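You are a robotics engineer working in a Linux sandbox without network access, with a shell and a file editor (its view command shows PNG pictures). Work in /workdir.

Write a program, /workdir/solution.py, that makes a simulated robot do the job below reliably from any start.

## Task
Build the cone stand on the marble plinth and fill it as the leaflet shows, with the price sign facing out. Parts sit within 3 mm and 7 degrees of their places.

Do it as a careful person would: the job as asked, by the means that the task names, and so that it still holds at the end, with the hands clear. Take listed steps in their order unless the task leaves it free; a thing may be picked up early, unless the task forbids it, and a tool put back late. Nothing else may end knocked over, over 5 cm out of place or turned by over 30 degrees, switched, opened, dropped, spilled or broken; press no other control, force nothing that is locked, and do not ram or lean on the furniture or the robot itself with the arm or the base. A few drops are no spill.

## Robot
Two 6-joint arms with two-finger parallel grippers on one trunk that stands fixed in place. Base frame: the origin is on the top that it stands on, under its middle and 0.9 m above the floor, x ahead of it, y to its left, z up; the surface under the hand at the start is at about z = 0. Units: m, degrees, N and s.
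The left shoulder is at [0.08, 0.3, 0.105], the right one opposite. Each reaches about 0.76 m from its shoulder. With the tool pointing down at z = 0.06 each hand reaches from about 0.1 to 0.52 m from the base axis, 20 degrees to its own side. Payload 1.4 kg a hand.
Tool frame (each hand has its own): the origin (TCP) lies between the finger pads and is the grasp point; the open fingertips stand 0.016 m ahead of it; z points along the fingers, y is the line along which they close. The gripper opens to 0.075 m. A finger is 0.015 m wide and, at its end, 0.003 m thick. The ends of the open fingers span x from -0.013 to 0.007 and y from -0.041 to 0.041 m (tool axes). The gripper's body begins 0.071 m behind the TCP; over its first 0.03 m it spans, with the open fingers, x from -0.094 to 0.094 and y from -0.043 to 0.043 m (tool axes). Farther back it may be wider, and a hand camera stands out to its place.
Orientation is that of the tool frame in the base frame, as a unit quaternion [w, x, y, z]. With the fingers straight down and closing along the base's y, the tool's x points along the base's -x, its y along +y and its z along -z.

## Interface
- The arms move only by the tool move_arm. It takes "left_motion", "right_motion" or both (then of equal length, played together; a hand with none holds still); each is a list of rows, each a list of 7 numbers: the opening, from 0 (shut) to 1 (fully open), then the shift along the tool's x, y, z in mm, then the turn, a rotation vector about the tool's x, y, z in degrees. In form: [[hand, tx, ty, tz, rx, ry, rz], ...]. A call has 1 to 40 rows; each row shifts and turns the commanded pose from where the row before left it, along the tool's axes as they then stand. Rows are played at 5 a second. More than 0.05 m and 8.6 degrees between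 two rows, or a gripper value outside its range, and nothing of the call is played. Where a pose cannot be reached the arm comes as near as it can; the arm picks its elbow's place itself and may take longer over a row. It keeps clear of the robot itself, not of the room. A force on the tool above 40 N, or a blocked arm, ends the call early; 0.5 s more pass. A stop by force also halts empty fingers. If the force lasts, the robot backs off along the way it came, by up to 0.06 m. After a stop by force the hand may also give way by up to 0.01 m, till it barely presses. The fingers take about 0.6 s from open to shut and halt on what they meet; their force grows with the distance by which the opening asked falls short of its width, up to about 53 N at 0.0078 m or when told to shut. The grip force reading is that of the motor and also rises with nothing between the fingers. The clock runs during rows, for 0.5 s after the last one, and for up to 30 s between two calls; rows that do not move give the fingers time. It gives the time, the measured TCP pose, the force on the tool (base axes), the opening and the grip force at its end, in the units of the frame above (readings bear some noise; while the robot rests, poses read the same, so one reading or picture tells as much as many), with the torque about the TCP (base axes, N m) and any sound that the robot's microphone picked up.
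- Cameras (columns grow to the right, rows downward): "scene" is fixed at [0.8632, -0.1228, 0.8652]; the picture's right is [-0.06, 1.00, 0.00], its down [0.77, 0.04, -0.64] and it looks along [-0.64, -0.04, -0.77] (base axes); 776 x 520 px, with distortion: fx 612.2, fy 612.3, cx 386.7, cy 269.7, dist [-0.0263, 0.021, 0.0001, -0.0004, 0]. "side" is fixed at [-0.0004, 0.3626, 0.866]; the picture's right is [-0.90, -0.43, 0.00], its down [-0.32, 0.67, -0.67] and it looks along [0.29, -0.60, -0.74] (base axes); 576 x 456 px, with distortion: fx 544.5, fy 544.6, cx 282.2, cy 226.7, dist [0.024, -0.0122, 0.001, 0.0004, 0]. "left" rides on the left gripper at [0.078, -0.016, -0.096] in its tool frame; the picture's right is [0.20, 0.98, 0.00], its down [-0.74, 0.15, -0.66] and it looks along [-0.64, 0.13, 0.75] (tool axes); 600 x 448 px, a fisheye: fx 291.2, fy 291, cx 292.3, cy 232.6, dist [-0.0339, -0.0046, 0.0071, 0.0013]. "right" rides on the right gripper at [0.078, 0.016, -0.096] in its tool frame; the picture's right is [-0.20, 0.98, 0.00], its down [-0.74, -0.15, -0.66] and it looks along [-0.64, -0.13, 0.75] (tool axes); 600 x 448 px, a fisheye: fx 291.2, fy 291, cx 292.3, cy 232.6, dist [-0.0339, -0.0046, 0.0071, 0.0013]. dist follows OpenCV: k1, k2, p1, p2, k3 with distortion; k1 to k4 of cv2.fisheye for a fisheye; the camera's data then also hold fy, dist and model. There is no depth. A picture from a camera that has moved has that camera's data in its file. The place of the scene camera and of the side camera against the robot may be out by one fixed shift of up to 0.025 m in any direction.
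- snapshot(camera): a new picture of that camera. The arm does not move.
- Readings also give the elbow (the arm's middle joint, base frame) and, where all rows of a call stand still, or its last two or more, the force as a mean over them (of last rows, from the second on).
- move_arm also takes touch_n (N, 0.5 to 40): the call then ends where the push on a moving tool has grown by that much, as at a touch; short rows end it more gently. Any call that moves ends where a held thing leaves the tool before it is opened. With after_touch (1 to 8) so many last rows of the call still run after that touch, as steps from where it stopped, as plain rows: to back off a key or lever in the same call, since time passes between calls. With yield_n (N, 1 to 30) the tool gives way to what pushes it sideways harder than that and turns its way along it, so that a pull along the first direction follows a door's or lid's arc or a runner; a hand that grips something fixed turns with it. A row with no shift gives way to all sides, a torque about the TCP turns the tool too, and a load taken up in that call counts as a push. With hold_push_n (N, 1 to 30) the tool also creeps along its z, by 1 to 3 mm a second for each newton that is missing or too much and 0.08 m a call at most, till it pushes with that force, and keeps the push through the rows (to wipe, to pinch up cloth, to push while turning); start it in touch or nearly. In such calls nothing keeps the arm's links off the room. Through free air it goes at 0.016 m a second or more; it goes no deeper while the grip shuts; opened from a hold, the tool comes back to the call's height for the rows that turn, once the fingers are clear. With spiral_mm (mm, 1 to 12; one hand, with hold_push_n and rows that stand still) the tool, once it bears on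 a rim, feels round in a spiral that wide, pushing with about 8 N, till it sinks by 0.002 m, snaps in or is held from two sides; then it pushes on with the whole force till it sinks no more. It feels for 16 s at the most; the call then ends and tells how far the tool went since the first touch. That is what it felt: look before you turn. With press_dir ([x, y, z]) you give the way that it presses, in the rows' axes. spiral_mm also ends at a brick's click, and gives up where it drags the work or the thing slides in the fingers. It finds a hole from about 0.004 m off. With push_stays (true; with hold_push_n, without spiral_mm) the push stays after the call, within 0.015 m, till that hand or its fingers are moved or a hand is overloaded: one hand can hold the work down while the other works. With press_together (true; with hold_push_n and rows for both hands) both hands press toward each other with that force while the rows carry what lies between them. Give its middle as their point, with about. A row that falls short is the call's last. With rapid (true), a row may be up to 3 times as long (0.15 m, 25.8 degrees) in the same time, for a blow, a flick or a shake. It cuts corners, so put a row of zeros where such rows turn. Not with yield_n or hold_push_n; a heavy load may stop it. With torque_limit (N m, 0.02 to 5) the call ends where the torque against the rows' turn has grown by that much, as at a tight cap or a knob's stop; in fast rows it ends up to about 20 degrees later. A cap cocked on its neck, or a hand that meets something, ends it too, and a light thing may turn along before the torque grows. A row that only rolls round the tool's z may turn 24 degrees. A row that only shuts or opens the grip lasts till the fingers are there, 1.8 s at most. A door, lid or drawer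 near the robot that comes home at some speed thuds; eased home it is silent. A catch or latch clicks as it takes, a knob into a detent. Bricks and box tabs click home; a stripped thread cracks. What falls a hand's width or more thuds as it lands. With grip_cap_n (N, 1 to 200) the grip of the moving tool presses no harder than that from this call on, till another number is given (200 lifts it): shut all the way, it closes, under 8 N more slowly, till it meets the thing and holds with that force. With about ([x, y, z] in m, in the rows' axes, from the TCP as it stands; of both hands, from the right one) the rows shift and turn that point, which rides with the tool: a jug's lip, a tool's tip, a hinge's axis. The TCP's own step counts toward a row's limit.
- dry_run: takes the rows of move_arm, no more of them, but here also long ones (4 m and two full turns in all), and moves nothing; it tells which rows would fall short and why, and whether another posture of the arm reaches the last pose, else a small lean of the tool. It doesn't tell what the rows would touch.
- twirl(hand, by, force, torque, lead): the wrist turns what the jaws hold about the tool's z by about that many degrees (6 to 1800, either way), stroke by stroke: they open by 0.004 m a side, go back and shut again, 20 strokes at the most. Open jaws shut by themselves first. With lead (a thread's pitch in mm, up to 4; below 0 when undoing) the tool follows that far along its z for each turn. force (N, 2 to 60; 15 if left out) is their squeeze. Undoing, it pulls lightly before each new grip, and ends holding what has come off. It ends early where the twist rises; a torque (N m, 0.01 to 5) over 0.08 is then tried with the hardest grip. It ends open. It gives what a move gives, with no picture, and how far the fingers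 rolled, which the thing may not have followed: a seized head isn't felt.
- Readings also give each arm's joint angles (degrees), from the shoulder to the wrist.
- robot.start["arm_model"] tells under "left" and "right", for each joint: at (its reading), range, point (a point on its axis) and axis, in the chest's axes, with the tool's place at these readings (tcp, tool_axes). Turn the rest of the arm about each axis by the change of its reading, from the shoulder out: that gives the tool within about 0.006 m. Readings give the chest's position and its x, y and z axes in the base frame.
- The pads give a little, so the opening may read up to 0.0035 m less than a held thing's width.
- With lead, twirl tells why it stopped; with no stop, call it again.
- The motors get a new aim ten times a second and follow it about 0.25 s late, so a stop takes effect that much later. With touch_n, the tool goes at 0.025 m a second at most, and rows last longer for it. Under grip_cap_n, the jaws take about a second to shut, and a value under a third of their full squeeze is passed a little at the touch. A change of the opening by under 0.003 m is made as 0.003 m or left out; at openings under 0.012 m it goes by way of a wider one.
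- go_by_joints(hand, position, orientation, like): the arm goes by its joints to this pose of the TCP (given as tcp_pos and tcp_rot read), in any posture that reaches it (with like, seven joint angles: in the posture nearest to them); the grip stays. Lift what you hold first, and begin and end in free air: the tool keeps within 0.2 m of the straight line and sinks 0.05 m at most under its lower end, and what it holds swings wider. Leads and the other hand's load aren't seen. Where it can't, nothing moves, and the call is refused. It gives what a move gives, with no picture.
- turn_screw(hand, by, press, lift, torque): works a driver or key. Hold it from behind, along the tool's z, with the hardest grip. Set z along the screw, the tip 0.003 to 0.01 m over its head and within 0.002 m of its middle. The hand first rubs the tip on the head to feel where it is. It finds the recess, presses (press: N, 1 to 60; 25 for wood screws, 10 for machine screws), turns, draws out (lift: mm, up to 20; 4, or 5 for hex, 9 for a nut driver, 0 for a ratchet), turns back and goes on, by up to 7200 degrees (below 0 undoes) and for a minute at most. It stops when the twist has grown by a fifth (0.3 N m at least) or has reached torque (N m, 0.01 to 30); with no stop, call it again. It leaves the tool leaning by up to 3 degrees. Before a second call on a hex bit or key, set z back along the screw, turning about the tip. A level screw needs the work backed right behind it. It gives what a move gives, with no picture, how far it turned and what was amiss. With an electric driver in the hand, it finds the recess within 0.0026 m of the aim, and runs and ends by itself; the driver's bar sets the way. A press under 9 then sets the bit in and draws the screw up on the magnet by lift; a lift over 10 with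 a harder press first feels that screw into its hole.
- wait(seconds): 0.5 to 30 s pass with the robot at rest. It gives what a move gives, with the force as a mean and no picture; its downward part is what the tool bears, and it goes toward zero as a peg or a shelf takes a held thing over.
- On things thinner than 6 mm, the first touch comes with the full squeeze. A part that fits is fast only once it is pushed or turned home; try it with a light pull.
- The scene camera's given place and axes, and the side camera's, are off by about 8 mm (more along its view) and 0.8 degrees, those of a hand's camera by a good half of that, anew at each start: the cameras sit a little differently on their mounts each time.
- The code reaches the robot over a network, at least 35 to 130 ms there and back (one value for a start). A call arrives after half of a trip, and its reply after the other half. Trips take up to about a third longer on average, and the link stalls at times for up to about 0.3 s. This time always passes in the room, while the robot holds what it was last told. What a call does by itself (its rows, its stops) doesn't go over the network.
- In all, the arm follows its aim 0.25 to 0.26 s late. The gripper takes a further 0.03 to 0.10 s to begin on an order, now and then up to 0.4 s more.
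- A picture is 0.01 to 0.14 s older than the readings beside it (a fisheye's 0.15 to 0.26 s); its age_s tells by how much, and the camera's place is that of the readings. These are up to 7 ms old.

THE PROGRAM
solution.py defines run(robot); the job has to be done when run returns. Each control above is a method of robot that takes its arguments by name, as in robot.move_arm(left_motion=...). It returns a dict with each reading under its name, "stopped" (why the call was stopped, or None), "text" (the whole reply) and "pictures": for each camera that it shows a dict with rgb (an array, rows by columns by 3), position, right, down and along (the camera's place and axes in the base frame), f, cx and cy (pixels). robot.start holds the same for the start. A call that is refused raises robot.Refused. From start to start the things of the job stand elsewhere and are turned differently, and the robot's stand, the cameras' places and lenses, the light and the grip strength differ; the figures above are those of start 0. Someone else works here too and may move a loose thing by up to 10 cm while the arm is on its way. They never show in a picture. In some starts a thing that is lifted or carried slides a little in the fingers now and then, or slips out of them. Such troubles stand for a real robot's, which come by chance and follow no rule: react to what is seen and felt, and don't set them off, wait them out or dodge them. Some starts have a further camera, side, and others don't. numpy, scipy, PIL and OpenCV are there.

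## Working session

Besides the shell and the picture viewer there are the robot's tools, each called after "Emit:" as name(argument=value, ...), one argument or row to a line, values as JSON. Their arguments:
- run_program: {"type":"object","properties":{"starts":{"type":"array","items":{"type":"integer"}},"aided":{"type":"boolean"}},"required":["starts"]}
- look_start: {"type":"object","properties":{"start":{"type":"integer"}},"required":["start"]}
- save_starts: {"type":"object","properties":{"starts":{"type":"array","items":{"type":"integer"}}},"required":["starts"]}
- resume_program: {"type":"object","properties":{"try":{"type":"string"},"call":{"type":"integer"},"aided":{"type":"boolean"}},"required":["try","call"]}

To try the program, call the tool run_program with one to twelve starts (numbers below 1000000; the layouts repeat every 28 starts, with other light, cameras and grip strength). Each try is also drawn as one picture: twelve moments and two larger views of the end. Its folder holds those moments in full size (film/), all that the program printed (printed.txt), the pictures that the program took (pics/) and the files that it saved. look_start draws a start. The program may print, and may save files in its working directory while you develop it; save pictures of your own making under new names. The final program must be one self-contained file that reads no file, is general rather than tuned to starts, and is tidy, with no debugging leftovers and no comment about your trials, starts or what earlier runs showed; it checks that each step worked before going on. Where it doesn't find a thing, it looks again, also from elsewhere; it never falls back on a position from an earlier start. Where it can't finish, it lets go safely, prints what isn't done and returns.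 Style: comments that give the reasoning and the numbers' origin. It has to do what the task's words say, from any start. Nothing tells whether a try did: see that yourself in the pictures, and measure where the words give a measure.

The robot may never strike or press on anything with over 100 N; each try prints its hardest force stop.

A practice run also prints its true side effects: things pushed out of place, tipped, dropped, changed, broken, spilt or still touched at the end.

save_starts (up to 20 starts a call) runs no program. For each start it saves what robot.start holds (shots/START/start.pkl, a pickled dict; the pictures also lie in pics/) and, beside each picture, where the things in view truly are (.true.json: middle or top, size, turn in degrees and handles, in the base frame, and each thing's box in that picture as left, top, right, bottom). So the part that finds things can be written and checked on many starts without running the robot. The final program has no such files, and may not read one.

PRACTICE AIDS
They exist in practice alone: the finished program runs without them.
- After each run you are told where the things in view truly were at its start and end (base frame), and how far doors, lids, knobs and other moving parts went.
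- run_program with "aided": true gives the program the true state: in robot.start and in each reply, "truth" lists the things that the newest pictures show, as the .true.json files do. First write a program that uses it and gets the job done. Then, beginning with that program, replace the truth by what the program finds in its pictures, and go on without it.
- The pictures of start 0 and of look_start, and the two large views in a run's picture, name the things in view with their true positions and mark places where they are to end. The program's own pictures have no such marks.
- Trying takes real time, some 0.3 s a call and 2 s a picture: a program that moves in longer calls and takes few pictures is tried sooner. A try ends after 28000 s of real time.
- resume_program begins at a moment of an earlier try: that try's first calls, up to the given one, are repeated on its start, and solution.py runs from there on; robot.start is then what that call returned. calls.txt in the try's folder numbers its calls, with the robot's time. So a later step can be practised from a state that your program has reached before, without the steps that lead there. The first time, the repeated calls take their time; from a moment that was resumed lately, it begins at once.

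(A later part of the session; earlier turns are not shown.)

Emit:
run_program(
  starts=[253,258,262,267,271,275],
  aided=true,
)

```text
start 253: the program ran to its end; ended at 546 s after 145 calls; force stops 0; side effects: none; picture: runs/015_start253/film.png
truly, at the start (base frame, m): marble plinth middle [0.283, -0.149, 0.011], turned -95.0 degrees; pink upright middle [0.195, -0.51, 0.054], turned -2.0 degrees; pink upright middle [0.285, -0.513, 0.054], turned -2.0 degrees; white holed shelf middle [0.279, -0.392, 0.028], turned -2.0 degrees; price sign middle [0.375, -0.516, 0.036], turned -92.0 degrees; red snack cone middle [0.436, 0.051, 0.027], turned 43.0 degrees; yellow snack cone middle [0.36, 0.276, 0.027], turned 67.0 degrees; green snack cone middle [0.293, 0.049, 0.027], turned 80.0 degrees; water bottle cap middle [0.382, 0.312, 0.007], turned -90.0 degrees; leaflet middle [0.52, -0.225, 0.133], turned -92.0 degrees; wooden cone board middle [0.386, 0.154, 0.03], turned -92.0 degrees; wooden parts board middle [0.277, -0.443, 0.012], turned -92.0 degrees; water bottle middle [0.678, 0.204, 0.106], turned -98.0 degrees; purple mug middle [0.634, -0.544, 0.046], turned -17.0 degrees; zested lime middle [0.73, -0.36, 0.027], turned -159.0 degrees; small black dish middle [0.755, -0.375, 0.015], turned -90.0 degrees
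truly, at the end (base frame, m): marble plinth middle [0.283, -0.149, 0.011], turned -95.0 degrees; pink upright middle [0.306, -0.035, 0.052], turned -4.0 degrees; pink upright middle [0.285, -0.339, 0.038], turned -76.0 degrees; white holed shelf middle [0.279, -0.392, 0.028], turned -2.0 degrees; price sign middle [0.375, -0.516, 0.036], turned -92.0 degrees; red snack cone middle [0.436, 0.051, 0.027], turned 43.0 degrees; yellow snack cone middle [0.36, 0.276, 0.027], turned 67.0 degrees; green snack cone middle [0.293, 0.049, 0.027], turned 80.0 degrees; wooden parts board middle [0.277, -0.443, 0.012], turned -92.0 degrees
6(1) | slid [-0.1  0.1 -0.4  0.1  0.2 -0.2] sd [0.7 0.2 0.9 0.1 0.5 0.2] at [-0.3  0.1 15.6  0.   0.1  0.2]
#116 424s   inserted to -1.1
#117 424s look r pl+139/144(0) seup+34/35(0) | slid [-0.   0.1 -0.5  0.1  0.5 -0.2] sd [0.7 0.2 1.1 0.1 0.6 0.2] at [ 0.1 -0.1 -1.   0.2 -0.6  0.2]
#120 429s look r pl+150/155(1) seup+62/66(1)
#123 440s look r pl+55/64(0) seup+84/85(6)
#123 440s sits second upright True [-0.5  0.2 -0.6 -0.4 -0.1  1. ]
#125 447s look r pl+34/38(4) fiup+101/107(7)
#125 447s plan first upright inf right direct 2s
#125 !! no good grasp brings the first upright on
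#127 455s look r pl+50/54(2) fiup+101/108(0)
#127 455s plan first upright inf right direct 2s
#127 !! no good grasp brings the first upright on
#129 462s look r pl+49/49(1) fiup+103/106(0)
#129 462s plan first upright inf right direct 2s
#129 !! no good grasp brings the first upright on
#131 474s look r pl+105/106(1) fiup+73/101(1)
#131 474s plan first upright inf right direct 2s
#131 !! no good grasp brings the first upright on
#134 490s look r fiup+94/102(1)
#134 490s plan first upright inf right direct 3s
#134 !! no good grasp brings the first upright on
#136 502s look r pl+42/44(4) fiup+88/99(0)
#136 502s plan first upright inf right direct 2s
#136 !! no good grasp brings the first upright on
#138 512s look r pl+133/134(1) fiup+96/103(0)
#138 512s plan first upright inf right direct 3s
#138 !! no good grasp brings the first upright on
#141 525s look r pl+57/57(1) fiup+94/104(0)
#141 525s plan first upright inf right direct 2s
#141 !! no good grasp brings the first upright on
#143 532s look r pl+115/118(3) fiup+95/105(0)
#143 532s plan first upright inf right direct 2s
#143 !! no good grasp brings the first upright on
Not in place: first upright, shelf, price sign
right [1.56, -1.33, -1.2, -0.16, -1.49, -0.1] [-0.07, 0.56, 0.11, -0.59, -0.63, -2.36] [0.0, 0.07, -0.01, 0.46, 0.91, 0.0] [0.0, 0.0, -0.0, -0.0, 0.0, -0.0] [1.19, 4.14, 1.99, -0.24, -0.24, -0.18]
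left [0.28, 1.32, -2.48, -0.01, -1.59, 0.26] [0.18, 0.51, -0.31, -1.32, -2.04, 0.61] [0.0, 0.06, 0.08, 0.48, 0.74, 0.0] [-0.0, -0.0, -0.0, -0.0, -0.0, -0.0] [4.32, -0.69, 1.51, -0.18, 0.05, -0.09]
   pl [ 287.7 -150.9    0.2] pabo [ 279.6 -445.1   -0.2] cobo [391.2 152.3  -0.1] le [ 523.4 -227.8    0. ] sh [ 281.7 -394.5   28.7] fiup [ 288.8 -342.1   37.1] seup [311.3 -37.   52.5] prsi [ 377.4 -518.7   36.8] reco [439.9  49.2  26.7] yeco [364.4 275.3  26.9] grco [296.2  47.6  27.1] boca [389.  309.6  -0. ]
real 944 s, cpu 94 s

start 258: the program ran to its end; ended at 1674 s after 639 calls; force stops 0; side effects: none; picture: runs/015_start258/film.png
truly, at the start (base frame, m): marble plinth middle [0.269, -0.114, 0.011], turned 169.0 degrees; pink upright middle [0.205, -0.54, 0.054], turned -3.0 degrees; pink upright middle [0.295, -0.545, 0.054], turned -3.0 degrees; white holed shelf middle [0.292, -0.425, 0.028], turned -3.0 degrees; price sign middle [0.384, -0.55, 0.036], turned -93.0 degrees; red snack cone middle [0.354, 0.048, 0.027], turned 64.0 degrees; yellow snack cone middle [0.468, 0.297, 0.023], turned -23.0 degrees; green snack cone middle [0.421, 0.274, 0.027], turned -33.0 degrees; water bottle cap middle [0.382, 0.312, 0.007], turned -90.0 degrees; leaflet middle [0.537, -0.263, 0.133], turned -93.0 degrees; wooden cone board middle [0.412, 0.142, 0.03], turned -94.0 degrees; wooden parts board middle [0.288, -0.475, 0.012], turned -93.0 degrees; water bottle middle [0.678, 0.204, 0.106], turned -98.0 degrees; zested lime middle [0.73, -0.36, 0.027], turned -159.0 degrees; purple mug middle [0.588, -0.612, 0.046], turned -25.0 degrees; small black dish middle [0.755, -0.375, 0.015], turned -90.0 degrees
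truly, at the end (base frame, m): marble plinth middle [0.269, -0.171, 0.011], turned 171.0 degrees; pink upright middle [0.381, -0.204, 0.052], turned 81.0 degrees; pink upright middle [0.153, -0.166, 0.052], turned 81.0 degrees; white holed shelf middle [0.267, -0.185, 0.082], turned -9.0 degrees; price sign middle [0.276, -0.132, 0.034], turned 172.0 degrees; red snack cone middle [0.354, 0.048, 0.027], turned 64.0 degrees; yellow snack cone middle [0.468, 0.297, 0.023], turned -23.0 degrees; green snack cone middle [0.421, 0.274, 0.027], turned -33.0 degrees; wooden parts board middle [0.288, -0.475, 0.012], turned -93.0 degrees
truly, parts that move: gas lighter trigger slides from 0 (shut) to 6 (open) mm: -0 at the start, -0 to -0 on the way, -0 at the end
20s look l pl+95/98(1) prsi+31/33(3)
#593 1522s look l pl+91/94(1) prsi+26/30(2)
#596 1527s look l pl+104/105(1) pabo?20/36(2)>19/36(6) prsi+20/23(2) local [10.1 -0.1 21.2] | slid [ 0. -0.  0.  0.  0.  0.] sd [0.9 0.8 0.7 0.6 0.8 0.6]
#596 1527s   held gap 5.1 grip 59
#596 1527s plan price sign 0.3 left direct 0s
#596 1527s PLACE price sign goal [ 281.6 -133.2   34.5] release 7
#599 1542s look l pl+38/44(0) prsi+22/23(0) | slid [ 0.3 -0.  -0.1 -0.2 -0.1 -0. ] sd [1.1 0.4 0.8 0.4 0.9 0.4] at [ 2.7  0.2 32.9  0.4 -0.5 -0.3]
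#601 1543s look l pl+34/42(0) cobo?28/51(1)>39/51(6) prsi+23/23(0) | slid [ 0.4 -0.1 -0.4 -0.2 -0.1 -0. ] sd [0.9 0.3 0.7 0.3 0.6 0.4] at [ 1.   0.2 30.7  0.2 -0.2  0. ]
#601 1543s WATCH
#603 1553s look r pl+67/81(2) prsi+57/57(3) | slid [ 0.1  0.   0.7  0.4 -0.7 -0. ] sd [0.4 0.4 0.6 0.6 0.7 0.6] at [ 2.1  0.2 31.4 -0.4 -0.8  0.3]
#609 1560s look l pl+29/45(1) prsi+22/23(1) | slid [-0.1  0.   0.6  0.3 -0.5 -0. ] sd [0.4 0.3 0.4 0.4 0.5 0.4] at [ 0.6 -0.1 17.4  0.3  0.2 -0.1]
#610 1560s look r pl+57/67(2) prsi+55/57(1) | slid [-0.1  0.   0.8  0.3 -0.6 -0.1] sd [0.3 0.2 0.4 0.3 0.5 0.3] at [ 0.8 -0.1 17.5  0.3  0.1 -0.1]
#616 1571s   inserted to 4.8
#617 1571s look l pl+41/54(0) prsi+20/22(0) | slid [ 0.   0.   0.7  0.3 -0.6 -0.1] sd [0.7 0.2 0.6 0.3 1.2 0.3] at [ 0.  -0.2  4.6 -0.2 -0.1  0.1]
#618 1571s look r pl+55/65(1) prsi+42/42(1) | slid [ 0.1  0.   0.7  0.2 -0.8 -0.2] sd [0.3 0.2 0.4 0.3 0.8 0.3] at [ 0.1 -0.2  4.6 -0.1 -0.3  0.1]
#622 1584s look l pl+29/40(1) prsi+36/37(2)
#629 1622s look r pl+72/77(2) prsi+92/95(2)
#629 1622s sits price sign True [-0.  -0.3 -0.6 -0.7 -0.5  0.8]
#629 1622s REVIEW
#631 1630s look r pl+84/100(1)
#634 1644s look r pl+97/106(2)
#637 1658s look r pl+68/90(2)
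The stand is built and filled.
right [6.52, -1.27, -0.57, -0.29, -1.03, -0.47] [-0.33, 0.17, 0.64, -0.21, 1.35, 0.57] [0.0, 0.04, -0.01, 0.58, 0.79, 0.0] [-0.0, 0.0, 0.0, 0.0, -0.0, 0.0] [3.72, 1.16, 0.68, -0.03, 0.07, 0.32]
left [-2.66, -0.43, 0.0, -0.09, -1.0, -0.02] [-0.01, 0.11, 0.21, -2.78, -0.83, -1.78] [0.0, 0.07, 0.01, 0.2, 0.93, 0.0] [0.0, 0.0, 0.0, 0.0, -0.0, 0.0] [6.3, -6.2, -0.67, -0.06, 0.45, 0.22]
   pl [ 275.  -172.5    0.2] pabo [ 292.2 -477.2   -0.1] cobo [419.5 139.3  -0.1] le [ 542.2 -266.8   -0. ] sh [ 272.2 -186.9   82.4] fiup [ 159.  -166.6   52.5] seup [ 386.2 -206.5   52.7] prsi [ 281.9 -133.    34.4] reco [358.9  46.7  27.1] yeco [475.6 292.6  23.7] grco [430.  272.4  26.5] boca [ 384.2 -667.3   -0. ]
real 3239 s, cpu 184 s

start 262: the program ran to its end; ended at 980 s after 358 calls; force stops 0; side effects: none; picture: runs/015_start262/film.png
truly, at the start (base frame, m): marble plinth middle [0.248, -0.112, 0.011], turned -151.0 degrees; pink upright middle [0.217, -0.57, 0.054], turned -1.0 degrees; pink upright middle [0.307, -0.571, 0.054], turned -1.0 degrees; white holed shelf middle [0.299, -0.451, 0.028], turned -1.0 degrees; price sign middle [0.397, -0.572, 0.036], turned -91.0 degrees; red snack cone middle [0.549, 0.199, 0.067], turned 158.0 degrees; yellow snack cone middle [0.357, 0.095, 0.027], turned 97.0 degrees; green snack cone middle [0.423, 0.006, 0.024], turned -44.0 degrees; water bottle cap middle [0.382, 0.312, 0.007], turned -90.0 degrees; leaflet middle [0.536, -0.278, 0.133], turned -90.0 degrees; wooden cone board middle [0.403, 0.155, 0.03], turned -90.0 degrees; wooden parts board middle [0.298, -0.501, 0.012], turned -90.0 degrees; water bottle middle [0.678, 0.204, 0.106], turned -98.0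 degrees; zested lime middle [0.73, -0.36, 0.027], turned -159.0 degrees; small black dish middle [0.755, -0.375, 0.015], turned -90.0 degrees; empty flavouring bottle middle [0.776, -0.352, 0.029], turned -90.0 degrees
truly, at the end (base frame, m): marble plinth middle [0.248, -0.112, 0.011], turned -151.0 degrees; pink upright middle [0.356, -0.069, 0.052], turned 119.0 degrees; pink upright middle [0.155, -0.181, 0.052], turned 120.0 degrees; white holed shelf middle [0.32, -0.18, 0.004], turned 30.0 degrees; price sign middle [0.397, -0.572, 0.036], turned -91.0 degrees; red snack cone middle [0.549, 0.199, 0.067], turned 158.0 degrees; yellow snack cone middle [0.357, 0.095, 0.027], turned 97.0 degrees; green snack cone middle [0.423, 0.006, 0.024], turned -44.0 degrees; wooden parts board middle [0.298, -0.501, 0.012], turned -90.0 degrees
 look r pl+90/92(1) sh+145/168(0) yeco?51/92(0)>54/98(10)
#307 859s look r pl+78/79(0) sh+137/163(0) yeco?41/81(1)>46/78(34)
#311 !! the right hand is held up: something is in its way
#313 873s look r pl+59/59(3) sh+146/175(2)
#313 873s plan shelf 32.6 right direct 0s
#313 873s PICK shelf right at [ 319.7 -181.5    4.6] grasp [-34.  -0.  15.] y [0. 1. 0.] z [ 0.  0. -1.] w 57.0 tool z [-0. -0. -1.] lift 28
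#316 880s look r pl+86/89(1) sh+158/180(0)
#318 883s look r pl+76/79(0) sh+151/175(0)
#322 !! the right hand is held up: something is in its way
#324 897s look r pl+63/64(2) sh+103/153(1) yeco?28/51(1)>33/51(33)
#324 897s plan shelf 32.2 right direct 0s
#324 897s PICK shelf right at [ 319.7 -181.5    4.6] grasp [-25.   -0.   15.6] y [-0. -1. -0.] z [-0.5  0.  -0.9] w 57.0 tool z [ 0.4  0.3 -0.9] lift 28
#327 905s look r pl+78/80(1) sh+105/124(0)
#329 907s look r pl+70/71(1) sh+97/117(0)
#333 !! the right hand is held up: something is in its way
#335 921s look r pl+91/98(1) sh+120/156(1) grco?39/76(4)>35/79(10)
#335 921s plan shelf 32.5 right via 0s
#335 921s PICK shelf right at [ 319.6 -181.5    4.6] grasp [-30.8  -0.   12.1] y [0. 1. 0.] z [-0.3  0.  -1. ] w 57.0 tool z [-0.2 -0.1 -1. ] lift 28
#338 931s look r pl+79/88(3) sh+152/188(2)
#340 934s look r pl+76/78(2) sh+135/171(0)
#344 !! the right hand is held up: something is in its way
#347 951s look r pl+60/61(2) sh+135/161(2)
#347 951s plan shelf 35.2 right direct 0s
#347 951s PICK shelf right at [ 319.7 -181.6    4.6] grasp [-29.3  -0.   17.4] y [-0. -1. -0.] z [-0.3  0.  -1. ] w 57.0 tool z [ 0.2  0.1 -1. ] lift 28
#350 958s look r pl+80/83(1) sh+119/130(0)
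#352 960s look r pl+74/76(0) sh+116/130(0)
#356 !! the right hand is held up: something is in its way
Not in place: shelf, price sign
right [4.34, 1.24, -2.79, -0.13, -1.3, -0.04] [-0.03, 0.6, -0.14, 1.34, -0.34, 1.68] [0.0, 0.04, 0.02, 0.52, 0.85, 0.0] [0.0, 0.0, 0.0, 0.0, 0.0, 0.0] [2.91, -0.32, 1.84, 0.28, -0.07, 0.1]
left [-3.83, -0.49, -0.27, -0.13, -1.52, 0.03] [0.02, 0.89, -0.06, -1.06, 0.1, 1.17] [0.0, 0.05, 0.07, 0.35, 0.8, 0.0] [-0.0, -0.0, 0.0, -0.0, 0.0, -0.0] [4.11, -2.78, -5.91, 0.13, 0.25, 0.09]
   pl [ 247.8 -114.2    0.3] pabo [ 297.4 -502.5   -0.2] cobo [403.4 154.1  -0.1] le [ 537.1 -279.5    0. ] sh [ 319.7 -181.6    4.6] fiup [ 153.9 -182.6   52.4] seup [355.3 -70.   52.5] prsi [ 396.9 -573.6   36.9] reco [549.1 198.4  65. ] yeco [354.9  93.9  28.1] grco [423.6   6.4  24.7] boca [ 430.9 -722.6   -0. ]
real 1708 s, cpu 119 s

start 267: the program ran to its end; ended at 2114 s after 784 calls; force stops 0; side effects: none; picture: runs/015_start267/film.png
truly, at the start (base frame, m): marble plinth middle [0.17, -0.13, 0.011], turned 175.0 degrees; pink upright middle [0.246, -0.531, 0.054], turned 1.0 degrees; pink upright middle [0.336, -0.53, 0.054], turned 1.0 degrees; white holed shelf middle [0.325, -0.41, 0.028], turned 1.0 degrees; price sign middle [0.426, -0.529, 0.036], turned -89.0 degrees; red snack cone middle [0.27, 0.018, 0.067], turned -57.0 degrees; yellow snack cone middle [0.458, 0.089, 0.027], turned 112.0 degrees; green snack cone middle [0.299, 0.092, 0.027], turned -45.0 degrees; water bottle cap middle [0.382, 0.312, 0.007], turned -90.0 degrees; wooden cone board middle [0.403, 0.155, 0.03], turned -90.0 degrees; leaflet middle [0.559, -0.232, 0.133], turned -89.0 degrees; wooden parts board middle [0.325, -0.46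, 0.012], turned -89.0 degrees; water bottle middle [0.678, 0.204, 0.106], turned -98.0 degrees; purple mug middle [0.603, -0.561, 0.046], turned 7.0 degrees; small black dish middle [0.755, -0.375, 0.015], turned -90.0 degrees; empty flavouring bottle middle [0.776, -0.352, 0.029], turned -90.0 degrees
truly, at the end (base frame, m): marble plinth middle [0.22, -0.101, 0.011], turned 174.0 degrees; pink upright middle [0.104, -0.105, 0.052], turned 85.0 degrees; pink upright middle [0.333, -0.126, 0.052], turned 85.0 degrees; white holed shelf middle [0.219, -0.115, 0.082], turned -5.0 degrees; price sign middle [0.223, -0.062, 0.034], turned 175.0 degrees; red snack cone middle [0.27, 0.018, 0.067], turned -57.0 degrees; yellow snack cone middle [0.458, 0.089, 0.027], turned 112.0 degrees; green snack cone middle [0.299, 0.092, 0.027], turned -45.0 degrees; wooden parts board middle [0.325, -0.46, 0.012], turned -89.0 degrees
truly, parts that move: gas lighter trigger slides from 0 (shut) to 6 (open) mm: -0 at the start, -0 to -0 on the way, -0 at the end
4 0.5] at [ 1.1  0.6 30.9 -0.3  0.4 -0.1]
#737 1998s WATCH
#739 2002s look r pl+69/75(1) prsi+40/45(4) | slid [-0.6  0.7  1.   0.4  1.  -1.4] sd [0.3 0.5 0.5 0.6 0.7 0.9] at [ 1.   0.4 31.4 -1.7  0.6  0. ]
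#743 2006s look l pl+36/42(2) prsi+23/25(1) | slid [-0.5  0.5  1.1  0.1  1.  -1.2] sd [0.4 0.4 0.4 0.4 0.5 0.6] at [-0.  -0.3 16.9  0.5 -0.2  0.2]
#744 2006s look r pl+63/71(0) prsi+26/44(4)>27/43(15)>32/44(15) | slid [-0.9  0.4 -0.7 -0.8  0.5 -1.3] sd [0.3 0.4 0.6 0.6 0.6 0.8] at [-0.  -0.1 15.1  1.3 -0.7 -0.1]
#751 2014s look l pl+40/45(0) prsi+24/26(4) | slid [-0.4  0.5 -0.2 -0.7  0.3 -1.3] sd [0.4 0.4 0.5 0.4 0.5 0.6] at [-0.6  0.6 18.  -0.  -0.2  0.2]
#752 2014s look r pl+64/71(0) prsi+36/44(6) | slid [-0.5  0.5  0.4 -0.5  0.5 -1.2] sd [0.3 0.3 0.4 0.3 0.4 0.5] at [-0.3  0.5 18.7 -0.3 -0.1  0.4]
#758 2020s look l pl+38/45(1) prsi+25/26(1) | slid [-0.4  0.5  0.5 -0.4  0.4 -1.2] sd [0.3 0.3 0.4 0.3 0.4 0.5] at [-0.3  0.3 18.1  0.2  0.1 -0. ]
#759 2020s look r pl+63/71(1) prsi+31/43(1) | slid [-0.6  0.6  0.6 -0.4  0.6 -1.2] sd [0.2 0.3 0.4 0.3 0.4 0.5] at [-0.1  0.4 18.2  0.2  0.2 -0.1]
#763 2026s   inserted to 5.8
#764 2026s look l pl+31/42(1) prsi+21/24(0) | slid [-0.4  0.5  0.8 -0.4  0.6 -1.2] sd [0.6 0.3 0.7 0.3 1.  0.4] at [-0.2  0.8  6.   0.1  0.2 -0. ]
#765 2026s look r pl+59/71(6) prsi-12/28(1)>13/29(1)>16/28(2)>17/29(9) | slid [-0.4  0.6  0.8 -0.4  0.6 -1.2] sd [0.6 0.3 0.7 0.3 1.  0.4] at [-0.2  0.8  6.   0.2  0.1 -0. ]
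#770 2040s look l pl+51/55(1) prsi+36/40(0) grco?44/80(2)>45/80(5)
#776 2078s look r pl+79/93(1) prsi+106/110(2)
#776 2078s sits price sign True [ 0.  -0.  -0.4 -0.3  0.2  0.9]
#776 2078s REVIEW
#778 2086s look r pl+69/75(2)
#780 2092s look r pl+53/57(1)
#782 2099s look r pl+79/87(2)
The stand is built and filled.
right [7.64, -0.99, -0.9, -0.12, -1.15, -0.33] [-0.23, 0.34, 0.58, 0.82, 1.38, 2.31] [0.0, 0.03, 0.0, 0.53, 0.9, 0.0] [-0.0, -0.0, -0.0, -0.0, 0.0, 0.0] [-0.31, -3.34, 10.65, -0.29, 0.15, 0.69]
left [-6.03, 1.89, -0.31, -0.07, -0.41, 0.02] [0.02, -0.34, -0.32, -2.45, -0.77, 1.1] [0.0, 0.05, 0.11, 0.26, 0.76, 0.0] [0.0, 0.0, 0.0, 0.0, -0.0, -0.0] [-5.24, 0.17, 2.14, -0.17, -0.24, 0.08]
   pl [ 222.4 -102.1    0.1] pabo [ 326.3 -462.9   -0.1] cobo [407.1 154.3  -0.1] le [ 564.  -233.7    0. ] sh [ 220.7 -115.8   82.4] fiup [ 335.4 -127.    52.6] seup [ 106.7 -104.8   51.9] prsi [226.3 -62.1  33.8] reco [272.4  16.9  64.9] yeco [460.6  86.1  27.6] grco [303.4  92.3  26.6] boca [386.1 311.5   0. ]
real 3876 s, cpu 245 s

start 271: the program ran to its end; ended at 1111 s after 405 calls; force stops 0; side effects: none; picture: runs/015_start271/film.png
truly, at the start (base frame, m): marble plinth middle [0.356, -0.2, 0.011], turned -93.0 degrees; pink upright middle [0.241, -0.593, 0.054], turned 2.0 degrees; pink upright middle [0.331, -0.589, 0.054], turned 2.0 degrees; white holed shelf middle [0.317, -0.47, 0.028], turned 2.0 degrees; price sign middle [0.421, -0.586, 0.036], turned -88.0 degrees; red snack cone middle [0.397, -0.033, 0.024], turned -85.0 degrees; yellow snack cone middle [0.42, 0.088, 0.027], turned 87.0 degrees; green snack cone middle [0.233, 0.286, 0.017], turned -66.0 degrees; water bottle cap middle [0.382, 0.262, 0.007], turned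 -90.0 degrees; leaflet middle [0.546, -0.286, 0.133], turned -88.0 degrees; wooden cone board middle [0.403, 0.105, 0.03], turned -90.0 degrees; wooden parts board middle [0.318, -0.52, 0.012], turned -88.0 degrees; water bottle middle [0.678, 0.154, 0.106], turned -98.0 degrees; zested lime middle [0.73, -0.41, 0.027], turned -159.0 degrees; small black dish middle [0.755, -0.425, 0.015], turned -90.0 degrees; empty flavouring bottle middle [0.776, -0.402, 0.029], turned -90.0 degrees
truly, at the end (base frame, m): marble plinth middle [0.356, -0.2, 0.011], turned -93.0 degrees; pink upright middle [0.365, -0.315, 0.052], turned -2.0 degrees; pink upright middle [0.375, -0.086, 0.052], turned -3.0 degrees; white holed shelf middle [0.37, -0.2, 0.082], turned 87.0 degrees; price sign middle [0.316, -0.198, 0.034], turned -93.0 degrees; red snack cone middle [0.397, -0.033, 0.024], turned -86.0 degrees; yellow snack cone middle [0.42, 0.088, 0.027], turned 88.0 degrees; green snack cone middle [0.233, 0.286, 0.017], turned -66.0 degrees; wooden parts board middle [0.318, -0.52, 0.012], turned -88.0 degrees
pl+43/44(0) prsi+32/35(2) boca?11/38(5)>13/39(2)
#365 991s look r pl+36/38(0) prsi+35/38(2) boca?5/35(7)>6/36(11)
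#368 995s look r pl+44/44(0) prsi+16/20(2) boca?7/38(2)>5/39(5) local [-0.1 -0.2 22.7] | slid [ 0.  0.  0.  0.  0. -0.] sd [0.9 0.6 1.  0.6 1.  0.8]
#368 995s   held gap 5.2 grip 58
#368 995s plan price sign 0.2 right direct 0s
#368 995s PLACE price sign goal [ 303.4 -202.9   34.6] release 0
#371 1010s look r pl+44/45(1) prsi+19/20(0) | slid [ 0.   0.   0.1  0.1  0.  -0. ] sd [0.6 0.4 1.2 0.4 0.9 0.6] at [ 0.5  0.8 30.1  0.4 -0.1  0.1]
#372 1010s look r pl+44/45(1) prsi+19/20(0) | slid [-0.   0.   0.1  0.2  0.1 -0. ] sd [0.5 0.3 1.2 0.4 0.6 0.6] at [ 0.4  0.8 30.1  0.4 -0.1  0.1]
#372 1010s WATCH
#376 1033s look l pl+83/98(1) prsi+98/111(3) | slid [-0.4 -0.6  1.7 -0.7  0.2  0.8] sd [0.5 0.4 0.4 0.5 0.5 0.5] at [-0.   0.7 31.3 -0.5 -0.1  0.9]
#381 1039s look r pl+37/46(1) prsi+18/20(1) | slid [-0.4 -0.6  1.6 -0.5  0.1  0.7] sd [0.4 0.3 0.4 0.4 0.5 0.4] at [ 0.1  0.4 16.7  0.3 -0.  -0.1]
#382 1039s look l pl+78/93(0) prsi+101/110(5) | slid [-0.6 -0.4  1.3 -0.4  0.6  0.4] sd [0.3 0.3 0.3 0.3 0.4 0.3] at [ 0.1  0.3 16.3  0.4 -0.5 -0.4]
#387 1047s   inserted to 0.6
#388 1047s look r pl+37/44(0) prsi?18/19(1) | slid [-0.6 -0.4  1.3 -0.4  0.6  0.4] sd [0.8 0.3 0.8 0.4 1.7 0.3] at [ 0.   0.1  0.2 -0.2 -0.2  0.3]
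#389 1047s look l pl+85/92(1) prsi+86/91(1) | slid [-0.7 -0.4  0.8 -0.3  1.3  0.4] sd [0.5 0.3 0.4 0.3 0.6 0.3] at [ 0.2  0.1 -0.3 -0.2 -0.9  0.3]
#395 1074s look r pl+41/52(1) prsi+34/34(1)
#397 1079s look r pl+85/87(1) prsi+118/119(6)
#397 1079s sits price sign True [ 0.2 -0.2 -0.6  0.4  0.3  0.1]
#397 1079s REVIEW
#399 1088s look r pl+52/60(1)
#401 1095s look r pl+78/88(1)
#403 1101s look r pl+57/85(3)
The stand is built and filled.
right [-8.66, 0.39, -2.07, -0.22, -0.7, -0.72] [-0.5, 0.12, -0.02, 1.41, 0.37, 1.28] [0.0, 0.03, 0.03, 0.37, 0.74, 0.0] [0.0, 0.0, 0.0, -0.0, 0.0, -0.0] [1.81, 6.0, 5.95, 0.26, 0.18, 0.56]
left [-1.91, 0.44, -0.28, -0.15, -0.64, -0.71] [-0.49, -0.05, 0.15, 0.13, 0.79, 0.56] [0.0, 0.06, 0.0, 0.5, 0.74, 0.0] [0.0, 0.0, 0.0, -0.0, -0.0, 0.0] [2.47, 0.57, -6.05, -0.06, 0.06, -0.02]
   pl [ 343.2 -205.6    0.3] pabo [ 299.4 -525.7   -0.2] cobo [395.9  99.1  -0.1] le [ 532.6 -295.     0. ] sh [ 357.5 -206.5   82.4] fiup [364.9 -92.   52.2] seup [ 350.3 -321.4   52.4] prsi [ 303.2 -202.9   34. ] reco [389.5 -39.2  24.1] yeco [414.6  81.7  27.4] grco [231.1 283.8  16.4] boca [ 369.6 -770.6   -0. ]
real 2074 s, cpu 139 s

start 275: the program ran to its end; ended at 644 s after 168 calls; force stops 0; side effects: none; picture: runs/015_start275/film.png
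truly, at the start (base frame, m): marble plinth middle [0.219, 0.035, 0.011], turned 12.0 degrees; pink upright middle [0.205, -0.333, 0.054], turned 3.0 degrees; pink upright middle [0.295, -0.329, 0.054], turned 3.0 degrees; white holed shelf middle [0.279, -0.21, 0.028], turned 3.0 degrees; price sign middle [0.385, -0.325, 0.036], turned -87.0 degrees; red snack cone middle [0.48, 0.25, 0.027], turned 83.0 degrees; yellow snack cone middle [0.56, 0.367, 0.017], turned -170.0 degrees; green snack cone middle [0.361, 0.279, 0.027], turned 165.0 degrees; wooden cone board middle [0.403, 0.355, 0.03], turned -90.0 degrees; wooden parts board middle [0.281, -0.26, 0.012], turned -87.0 degrees; purple mug middle [0.612, -0.338, 0.046], turned 4.0 degrees; water bottle cap middle [0.382, 0.512, 0.007], turned -90.0 degrees; leaflet middle [0.507, -0.024, 0.133], turned -87.0 degrees; water bottle middle [0.679, 0.404, 0.106], turned -97.0 degrees; zested lime middle [0.73, -0.16, 0.027], turned -159.0 degrees; small black dish middle [0.755, -0.175, 0.015], turned -90.0 degrees
truly, at the end (base frame, m): marble plinth middle [0.219, 0.035, 0.011], turned 12.0 degrees; pink upright middle [0.204, -0.333, 0.054], turned 3.0 degrees; pink upright middle [0.329, 0.072, 0.052], turned 102.0 degrees; white holed shelf middle [0.28, -0.209, 0.028], turned 3.0 degrees; price sign middle [0.385, -0.325, 0.036], turned -87.0 degrees; red snack cone middle [0.48, 0.25, 0.027], turned 83.0 degrees; yellow snack cone middle [0.56, 0.367, 0.017], turned -170.0 degrees; green snack cone middle [0.361, 0.279, 0.027], turned 165.0 degrees; water bottle cap middle [0.382, 0.512, 0.007], turned -90.0 degrees; wooden cone board middle [0.403, 0.355, 0.03], turned -90.0 degrees; wooden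 parts board middle [0.281, -0.259, 0.012], turned -87.0 degrees
truly, parts that move: gas lighter trigger slides from 0 (shut) to 6 (open) mm: -0 at the start, -0 to -0 on the way, -0 at the end
1/42(1) fiup+62/68(0) | slid [-0.1 -0.1  0.  -0.1  0.3 -0. ] sd [0.2 0.6 0.3 0.8 0.1 0.4] at [-0.3 -0.7 -0.1 -0.5 -0.1 -0.1]
#137 497s look r pl+50/51(2) fiup+72/85(0)
#143 528s look l pl+44/47(1) fiup+60/73(1)
#143 528s sits first upright True [ 0.3  0.  -0.1 -0.7  0.4  0.1]
#147 546s look r seup+68/75(6)
#147 546s plan second upright inf right direct 3s
#147 !! no good grasp brings the second upright on
#149 555s look r seup+58/75(0)
#149 555s plan second upright inf right direct 3s
#149 !! no good grasp brings the second upright on
#151 566s look r seup+60/65(1)
#151 566s plan second upright inf right direct 3s
#151 !! no good grasp brings the second upright on
#153 575s look r seup+59/69(0)
#153 575s plan second upright inf right direct 3s
#153 !! no good grasp brings the second upright on
#155 582s look r seup+59/66(0)
#155 582s plan second upright inf right direct 3s
#155 !! no good grasp brings the second upright on
#157 591s look r seup+64/70(0)
#157 591s plan second upright inf right direct 3s
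#157 !! no good grasp brings the second upright on
#159 598s look r seup+67/73(0)
#159 598s plan second upright inf right direct 3s
#159 !! no good grasp brings the second upright on
#161 607s look r seup+58/73(0)
#161 607s plan second upright inf right direct 3s
#161 !! no good grasp brings the second upright on
#163 616s look r seup+63/77(0)
#163 616s plan second upright inf right direct 3s
#163 !! no good grasp brings the second upright on
#165 625s look r seup+77/88(2)
#165 625s plan second upright inf right direct 3s
#165 !! no good grasp brings the second upright on
#167 634s look r seup+65/75(2)
#167 634s plan second upright inf right direct 3s
#167 !! no good grasp brings the second upright on
Not in place: second upright, shelf, price sign
right [2.19, 1.87, -0.29, 0.17, -0.65, -0.34] [-0.23, 0.29, -0.34, 3.56, 0.56, 3.33] [0.0, 0.05, 0.16, 0.27, 0.88, 0.0] [0.0, -0.0, -0.0, -0.0, 0.0, 0.0] [-3.2, 2.1, 1.44, -0.64, -0.21, -0.04]
left [-7.35, -1.24, -1.27, 0.01, -1.19, -0.41] [-0.29, 0.36, 0.44, -0.37, 0.37, -2.53] [0.0, 0.04, -0.01, 0.46, 0.7, 0.0] [0.0, -0.0, -0.0, -0.0, 0.0, -0.0] [4.82, 0.41, -0.05, -0.07, -0.11, -0.44]
   pl [208.4  33.6   0.2] pabo [ 267.8 -262.1   -0.1] cobo [396.2 352.1  -0. ] le [496.  -28.5  -0. ] sh [ 266.3 -212.    28.9] fiup [318.6  69.4  52.4] seup [ 188.2 -334.3   54.4] prsi [ 370.6 -328.5   36.8] reco [470.2 245.8  27.2] yeco [553.2 364.3  17.6] grco [352.1 274.2  27.2] boca [376.4 509.6  -0. ]
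real 1095 s, cpu 108 s
```

```bash
cd /workdir; ls; wc -l src/*.py; ls runs | tail -20
```

```text
__pycache__
a1.py
a2.py
a3.py
a4.py
a5.py
ana.py
cal18.pkl
cm.py
dev
dv.py
ed.py
fake.py
geo.py
kin0.py
mk.sh
mkr.py
mont.py
pics
rp.py
runs
sb.py
sh.py
shots
solution.py
src
src_v1
src_v2
src_v3
src_v4
src_v5
start0
t1.py
t10.py
t11.py
t12.py
t13.py
t14.py
t15.py
t16.py
t17.py
t18.py
t19.py
t2.py
t20.py
t21.py
t22.py
t23.py
t24.py
t25.py
t26.py
t27.py
t28.py
t29.py
t3.py
t30.py
t31.py
t4.py
t5.py
t6.py
t7.py
t8.py
t9.py
tr.py
v
zm.py
   203 src/p1_maths.py
   292 src/p2_shapes.py
   288 src/p3_belief.py
   400 src/p4_vision.py
   241 src/p5_plan.py
   191 src/p6_move.py
   458 src/p7_job.py
  2073 total
011_start139
012_start198
012_start200
012_start204
012_start209
012_start214
012_start217
013_start228
013_start232
013_start237
013_start242
013_start243
013_start248
014_start232
015_start253
015_start258
015_start262
015_start267
015_start271
015_start275
```

```bash
cd /workdir; cat src/p5*.py
```

```text
# ---------------------------------------------------------------- planning

BACK_OFF = 45  # a hand comes to a grasp, and leaves it, along this much of its own z
HAND_CAMERA = np.array([78, 0, -96])  # in the tool's frame, midway between the left's and the right's


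class Grasps:
    """The ways to pinch a shape: tool poses in its frame, with the widths and a cost for each."""

    def __init__(self, shape, families):
        """A family is (point, closing axis, angles of the fingers from straight down, cost)."""
        solid, tools, widths, costs = shape.solids[0], [], [], []
        for point, closing, angles, cost in families:
            # The greatest depths let the tips skim over the table for a plate that lies flat.
            for angle, way, depth in itertools.product(angles, (1, -1), (3, 9, 12.5, 15, 18)[:5 if solid.thickness else 3]):
                y, z = way * closing, rotation(angle * DEG * closing) @ -Z
                tool = pose(np.array([np.cross(y, z), y, z]).T, point - depth * z)
                width = self.width(solid, inv(solid.frame) @ tool, depth)
                palm = hand_balls('left', 0)[2 * len(FINGER):]
                if width and (solid.distance(moved(inv(solid.frame) @ tool, palm[:, :3])) > palm[:, 3] + 4).all():
                    tools.append(tool)
                    widths.append(width)
                    costs.append(cost + 0.5 * (depth - 3))  # the very tips hold less well
        self.tools, self.widths, self.costs = np.array(tools), np.array(widths), np.array(costs)

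    @staticmethod
    def width(solid, tool, depth):
        """The gap at which the fingers meet the solid; None if they would not meet it near their
        tips, or with less than 30 mm² of a pad."""
        along, back, _ = np.array(FINGER_SECTIONS).T
        face = np.array([(x, 0, z) for z in np.arange(15, -50, -2.0)
                         for x in np.arange(7.5, np.interp(-z, -along, back), -2.0)])
        halves = np.arange(1, GAP_OPEN / 2, 0.5)
        inside = solid.distance(moved(tool, face[:, None] + np.outer(halves, Y))) < 0
        widths = 2 * (inside * halves).max(1)
        near = norm(face - depth * Z, axis=1) < 13
        touching = near & (widths > max(widths.max() - 1.5, 0))
        return widths.max() if 4 * touching.sum() >= (30 if solid.thickness else 1) else None


TAKING, LEAVING = 6, 4  # what each finger has to spare as the hand comes for a thing, or leaves it


def opening(width, spare):
    return np.minimum(width + 2 * spare, GAP_OPEN)


class Planner:
    """Clearance, paths, views and grasps for one arm among the things as they are now believed.

    without: things to leave out. alone: the other arm will be out of the way by then."""
    LEVERS = np.array([600, 600, 500, 260, 220, 140])  # how far a joint's radian moves the hand

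    def __init__(self, scene, arm, without=(), alone=False):
        self.scene, self.arm = scene, arm
        self.load = moved_balls(arm.held.local, arm.held.shape.balls) if arm.held else np.zeros((0, 4))
        self.solids = [(solid, inv(frame)) for solid, frame in scene.solids([arm.held, *without])]
        self.solids += [(solid, inv(solid.frame)) for solid in scene.keep_out]
        other = scene.arms[arm is scene.arms[0]]
        # The robot refuses to come within about 4 cm of itself.
        bulk = arm_balls(other.frames)[:3] if alone else np.vstack([other.balls()[2 * len(FINGER):], [*other.pose[:3, 3], 25]])
        self.robot = np.vstack([bulk, scene.POLE]) + [0, 0, 0, 30]

    def clearance(self, postures, gap, loaded=True):
        """The least distance to anything in each posture; gap is one number or one for each."""
        frames = link_frames(self.arm.base, postures)
        hand = np.tile(hand_balls(self.arm.side, 0), (len(postures), 1, 1))
        hand[:, :len(FINGER), 1] += np.reshape(gap, (-1, 1)) / 2
        hand[:, len(FINGER):2 * len(FINGER), 1] -= np.reshape(gap, (-1, 1)) / 2
        hand[:, 2 * len(FINGER):, 3] += 2
        hand[..., :3] = moved(frames[:, 6], hand[..., :3])
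        links = arm_balls(frames) + [0, 0, 0, 5]
        bulky = np.concatenate([hand[:, 2 * len(FINGER):], hand[:, [1, len(FINGER) + 1]]], 1)
        balls = np.concatenate([hand, links[:, 4:]] + [moved_balls(frames[:, 6], self.load)] * loaded, 1)
        least = np.minimum((balls[..., 2] - balls[..., 3]).min(1), self.apart(bulky, links[:, :7]) - self.scene.SELF_GAP)
        least = np.minimum(least, self.apart(np.concatenate([bulky, links[:, 9:]], 1), self.robot[None]))
        for solid, back in self.solids:
            near = solid.box_distance(moved(back, frames[:, 6, :3, 3])) < 330
            points, radii = moved(back, balls[near, :, :3]), balls[near, :, 3]
            distances = solid.box_distance(points) - radii
            close = distances < 40
            distances[close] = solid.distance(points[close]) - radii[close]
            least[near] = np.minimum(least[near], distances.min(1))
        return least

    @staticmethod
    def apart(these, those):
        squares = (dot(these[..., :3], these[..., :3])[..., None] + dot(those[..., :3], those[..., :3])[:, None]
                   - 2 * these[..., :3] @ np.swapaxes(those[..., :3], 1, 2))
        return (np.sqrt(abs(squares)) - these[..., 3:] - those[:, None, :, 3]).min((1, 2))

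    def between(self, a, b, step_mm):
        return np.linspace(a, b, int(norm((b - a) * self.LEVERS) / step_mm) + 2)

    def route(self, goal, gap, margin):
        """Postures from the present one to the goal, straight between them (RRT-connect), or None.

        Near its two ends a path need only keep the clearance that these have."""
        start = self.arm.posture(self.arm.pose)
        ends = np.array([start, goal])
        tight = np.minimum(self.clearance(ends, gap) - 1.5, margin)

        def free(a, b):
            postures = self.between(a, b, 14)
            away = norm((postures[:, None] - ends) * self.LEVERS, axis=2)
            needed = np.minimum((tight + 0.12 * np.maximum(away - 15, 0)).min(1), margin)
            return all((self.clearance(postures[i::4], gap) > needed[i::4]).all() for i in range(min(4, len(postures))))

        trees = [[(start, None)], [(goal, None)]]

        def grow(tree, target, reach):
            nearest = min(tree, key=lambda node: norm((node[0] - target) * self.LEVERS))
            share = min(1, reach / (norm((target - nearest[0]) * self.LEVERS) + 1e-9))
            posture = nearest[0] + share * (target - nearest[0])
            if free(nearest[0], posture):
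                tree.append((posture, nearest))
                return tree[-1]

        def branch(node):
            return branch(node[1]) + [node[0]] if node else []

        if free(start, goal):
            return [start, goal]
        for count in range(1000):
            mine, theirs = trees[count % 2], trees[1 - count % 2]
            target = np.clip(RANDOM.normal(ends[RANDOM.integers(2)] - [0, 0.3, 0, 0, 0, 0], 0.5),
                             JOINT_LOW + 8 * DEG, JOINT_HIGH - 8 * DEG)
            target[2] = max(target[2], -55 * DEG)
            node = grow(mine, target, RANDOM.choice([40, 120, 250]))
            joint = node and grow(theirs, node[0], np.inf)
            if joint:
                path = (branch(node) + branch(joint)[-2::-1])[::1 if mine is trees[0] else -1]
                break
        else:
            return None
        for _ in range(25):  # cuts corners
            if len(path) > 2:
                i, j = np.sort(RANDOM.choice(len(path) - 1, 2, replace=False))
                a, b = (path[k] + RANDOM.choice([0, 0.5, 1]) * (path[k + 1] - path[k]) for k in (i, j))
                if free(a, b):
                    path = path[:i + 1] + [a, b] + path[j + 1:]
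                    path = path[:1] + [b for a, b in zip(path, path[1:]) if norm(b - a) > 1e-6]
        return path

    def views(self, target, distances, margin):
        """Random free postures in which the camera has the target above or between the fingertips."""
        size = 5000
        rise = np.arcsin(RANDOM.uniform(0.25, 1, size))
        aims = (shift(*target) @ turn(Z, RANDOM.uniform(0, 2 * np.pi, size)) @ turn(Y, np.pi / 2 + rise)
                @ shift(0, 0, -RANDOM.uniform(*distances, size)) @ turn(Z, RANDOM.uniform(0, 2 * np.pi, size))
                @ turn(X, RANDOM.uniform(-24, -6, size) * DEG) @ turn(Y, RANDOM.uniform(-18, 18, size) * DEG))
        postures = self.arm.posture(aims @ inv(self.arm.camera.mount))
        postures = postures[self.arm.room(postures) > 5 * DEG][:400]
        if not all(thing.flat or thing.is_sure for thing in self.scene.things):  # it may lie anywhere
            hands = moved(link_frames(self.arm.base, postures)[:, 6], hand_balls(self.arm.side, GAP_OPEN)[:, :3])
            postures = postures[hands[..., 2].min(1) > 100]
        for gap in (self.arm.gap, 0, GAP_OPEN / 2, GAP_OPEN):  # the fingers may open or shut there
            if len(postures):
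                postures = postures[self.clearance(postures, gap) > margin]
        return postures

    def outlook(self, posture):
        """The joints' frames, the camera's pose and the robot's balls in a posture."""
        frames = link_frames(self.arm.base, posture)
        other = self.scene.arms[self.arm is self.scene.arms[0]]
        balls = np.vstack([moved_balls(frames[6], hand_balls(self.arm.side, self.arm.gap)), arm_balls(frames),
                           moved_balls(frames[6], self.load), other.balls(), self.scene.POLE])
        return frames, frames[6] @ self.arm.camera.mount, balls

    def lesson(self, posture, things):
        """How much a picture of these things from a posture would teach the filter, in nats. Of a
        held thing and another, only that counts which tells how they lie to each other."""
        camera, cov = self.arm.camera, self.scene.belief.cov
        frames, view, balls = self.outlook(posture)
        rows = [np.zeros((1, len(cov)))]
        for thing in things:
            T = thing.pose
            pick = self.scene.visible(camera, view, thing.shape, T, self.scene.solids([thing, self.arm.held]), balls)
            if len(pick) >= 25:
                eye = (inv(T) @ view)[:3, 3]
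                J = edge_jacobian(camera, *thing.shape.outline(eye, pick)[:2], eye)
                rows.append(np.linalg.qr(J, 'r') / Picture.EDGE_NOISE @ adjoint(inv(T))
                            @ (thing.sensitivity(len(cov)) - camera.sensitivity(len(cov), frames)))
        H = np.vstack(rows)
        beside = np.zeros_like(cov)
        if things[0].held and things[1:]:
            G = self.scene.belief.relation(things[1], things[0])[1]
            beside = cov - cov @ G.T @ np.linalg.solve(G @ cov @ G.T, G @ cov)
        whole, wasted = (np.linalg.slogdet(np.eye(len(H)) + H @ each @ H.T)[1] for each in (cov, beside))
        return (whole - wasted) / 2

    def coverage(self, posture, points):
        """The share of these points that the camera would see from a posture."""
        _, view, balls = self.outlook(posture)
        return self.scene.in_sight(self.arm.camera, view, points, self.scene.solids([self.arm.held]), balls).mean()

    def merits(self, tools, widths, spare, rise):
        """Scores tool poses for taking or leaving a thing that goes straight up by `rise`.

        Above zero is fit for use: about 10 for plenty of room, less as joints or things come close."""
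        ways = np.stack([tools, tools @ shift(0, 0, -BACK_OFF / 2), tools @ shift(0, 0, -BACK_OFF),
                         shift(0, 0, rise / 2) @ tools, shift(0, 0, rise) @ tools], 1)
        postures = self.arm.posture(ways)
        merit = np.minimum(self.arm.room(postures).min(1) / DEG - 2, 10)
        merit[merit <= 0] = -np.inf
        for way, slack in enumerate([0, 0, 3, 0, 3]):
            left = merit > -10
            if left.any():
                gaps = opening(widths[left], spare) if way < 3 else widths[left]
                merit[left] = np.minimum(merit[left], 2 * (self.clearance(postures[left, way], gaps, False) - slack))
        return np.where(merit > -10, merit, -np.inf)

    def best_tools(self, shape, at, tools, widths, spare, rise):
        """For each grasp, its best merit and tool pose over the symmetries of a thing at a pose."""
        options = at @ shape.symmetries[:, None] @ tools
        merit = self.merits(options.reshape(-1, 4, 4), np.tile(widths, len(options)), spare, rise).reshape(options.shape[:2])
        merit -= 2 * (1 + options[..., 2, 2])  # a leaning hand is a little less sure, and so is a blind one
        eyes, middle = (options @ self.arm.camera.mount)[..., :3, 3], at[:3, 3] + rise / 2 * Z
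        merit -= 3 * np.any([solid.blocks(moved(back, middle[None])[0], moved(back, eyes.reshape(-1, 3)))
                             for solid, back in self.solids], 0).reshape(merit.shape)
        for failed in self.arm.setbacks[-4:]:  # what went wrong once is better done another way
            apart = (options - failed)[..., :3, :] / [0.5, 0.5, 0.5, 60]
            merit -= 5 * np.exp(-(apart ** 2).sum((-1, -2)))
        best, each = merit.argmax(0), np.arange(len(tools))
        return merit[best, each], options[best, each]


def standard_grasps(upright, shelf, sign, cones):
    """Cheapest are the grasps that hold firmly and that the hand's own camera sees well."""
    fan = np.arange(-105, 106, 15)
    upright.grasps = Grasps(upright, [(24 * Z, Y, fan, 0), (36 * Z, X, fan, 1), (-3 * Z, X, (-90, 90), 4)])
    shelf.grasps = Grasps(shelf, [(x * X, Y, fan[2:-2], abs(x) / 15) for x in (-34, 0, 34)])
    sign.grasps = Grasps(sign, [(17 * Z, X, fan, 0), (8 * Z, X, fan, 0.5), (15 * Z, Y, fan, 0), (21 * Z, Y, fan[4:-4], 0)])
    grasps = Grasps(cones[0], [(height * Z, Y, range(0, 136, 15), cost)
                               for height, cost in ((44, 1), (34, 0), (20, 1), (0, 3), (-20, 6))])
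    eyes = moved(grasps.tools, HAND_CAMERA[None])[:, 0] - ConeShape.TIP * Z
    grasps.costs += 5 * (unit(eyes)[:, 2] > np.cos(25 * DEG))  # from there the rim hides the flanks
    for cone in cones:
        cone.grasps = grasps
```

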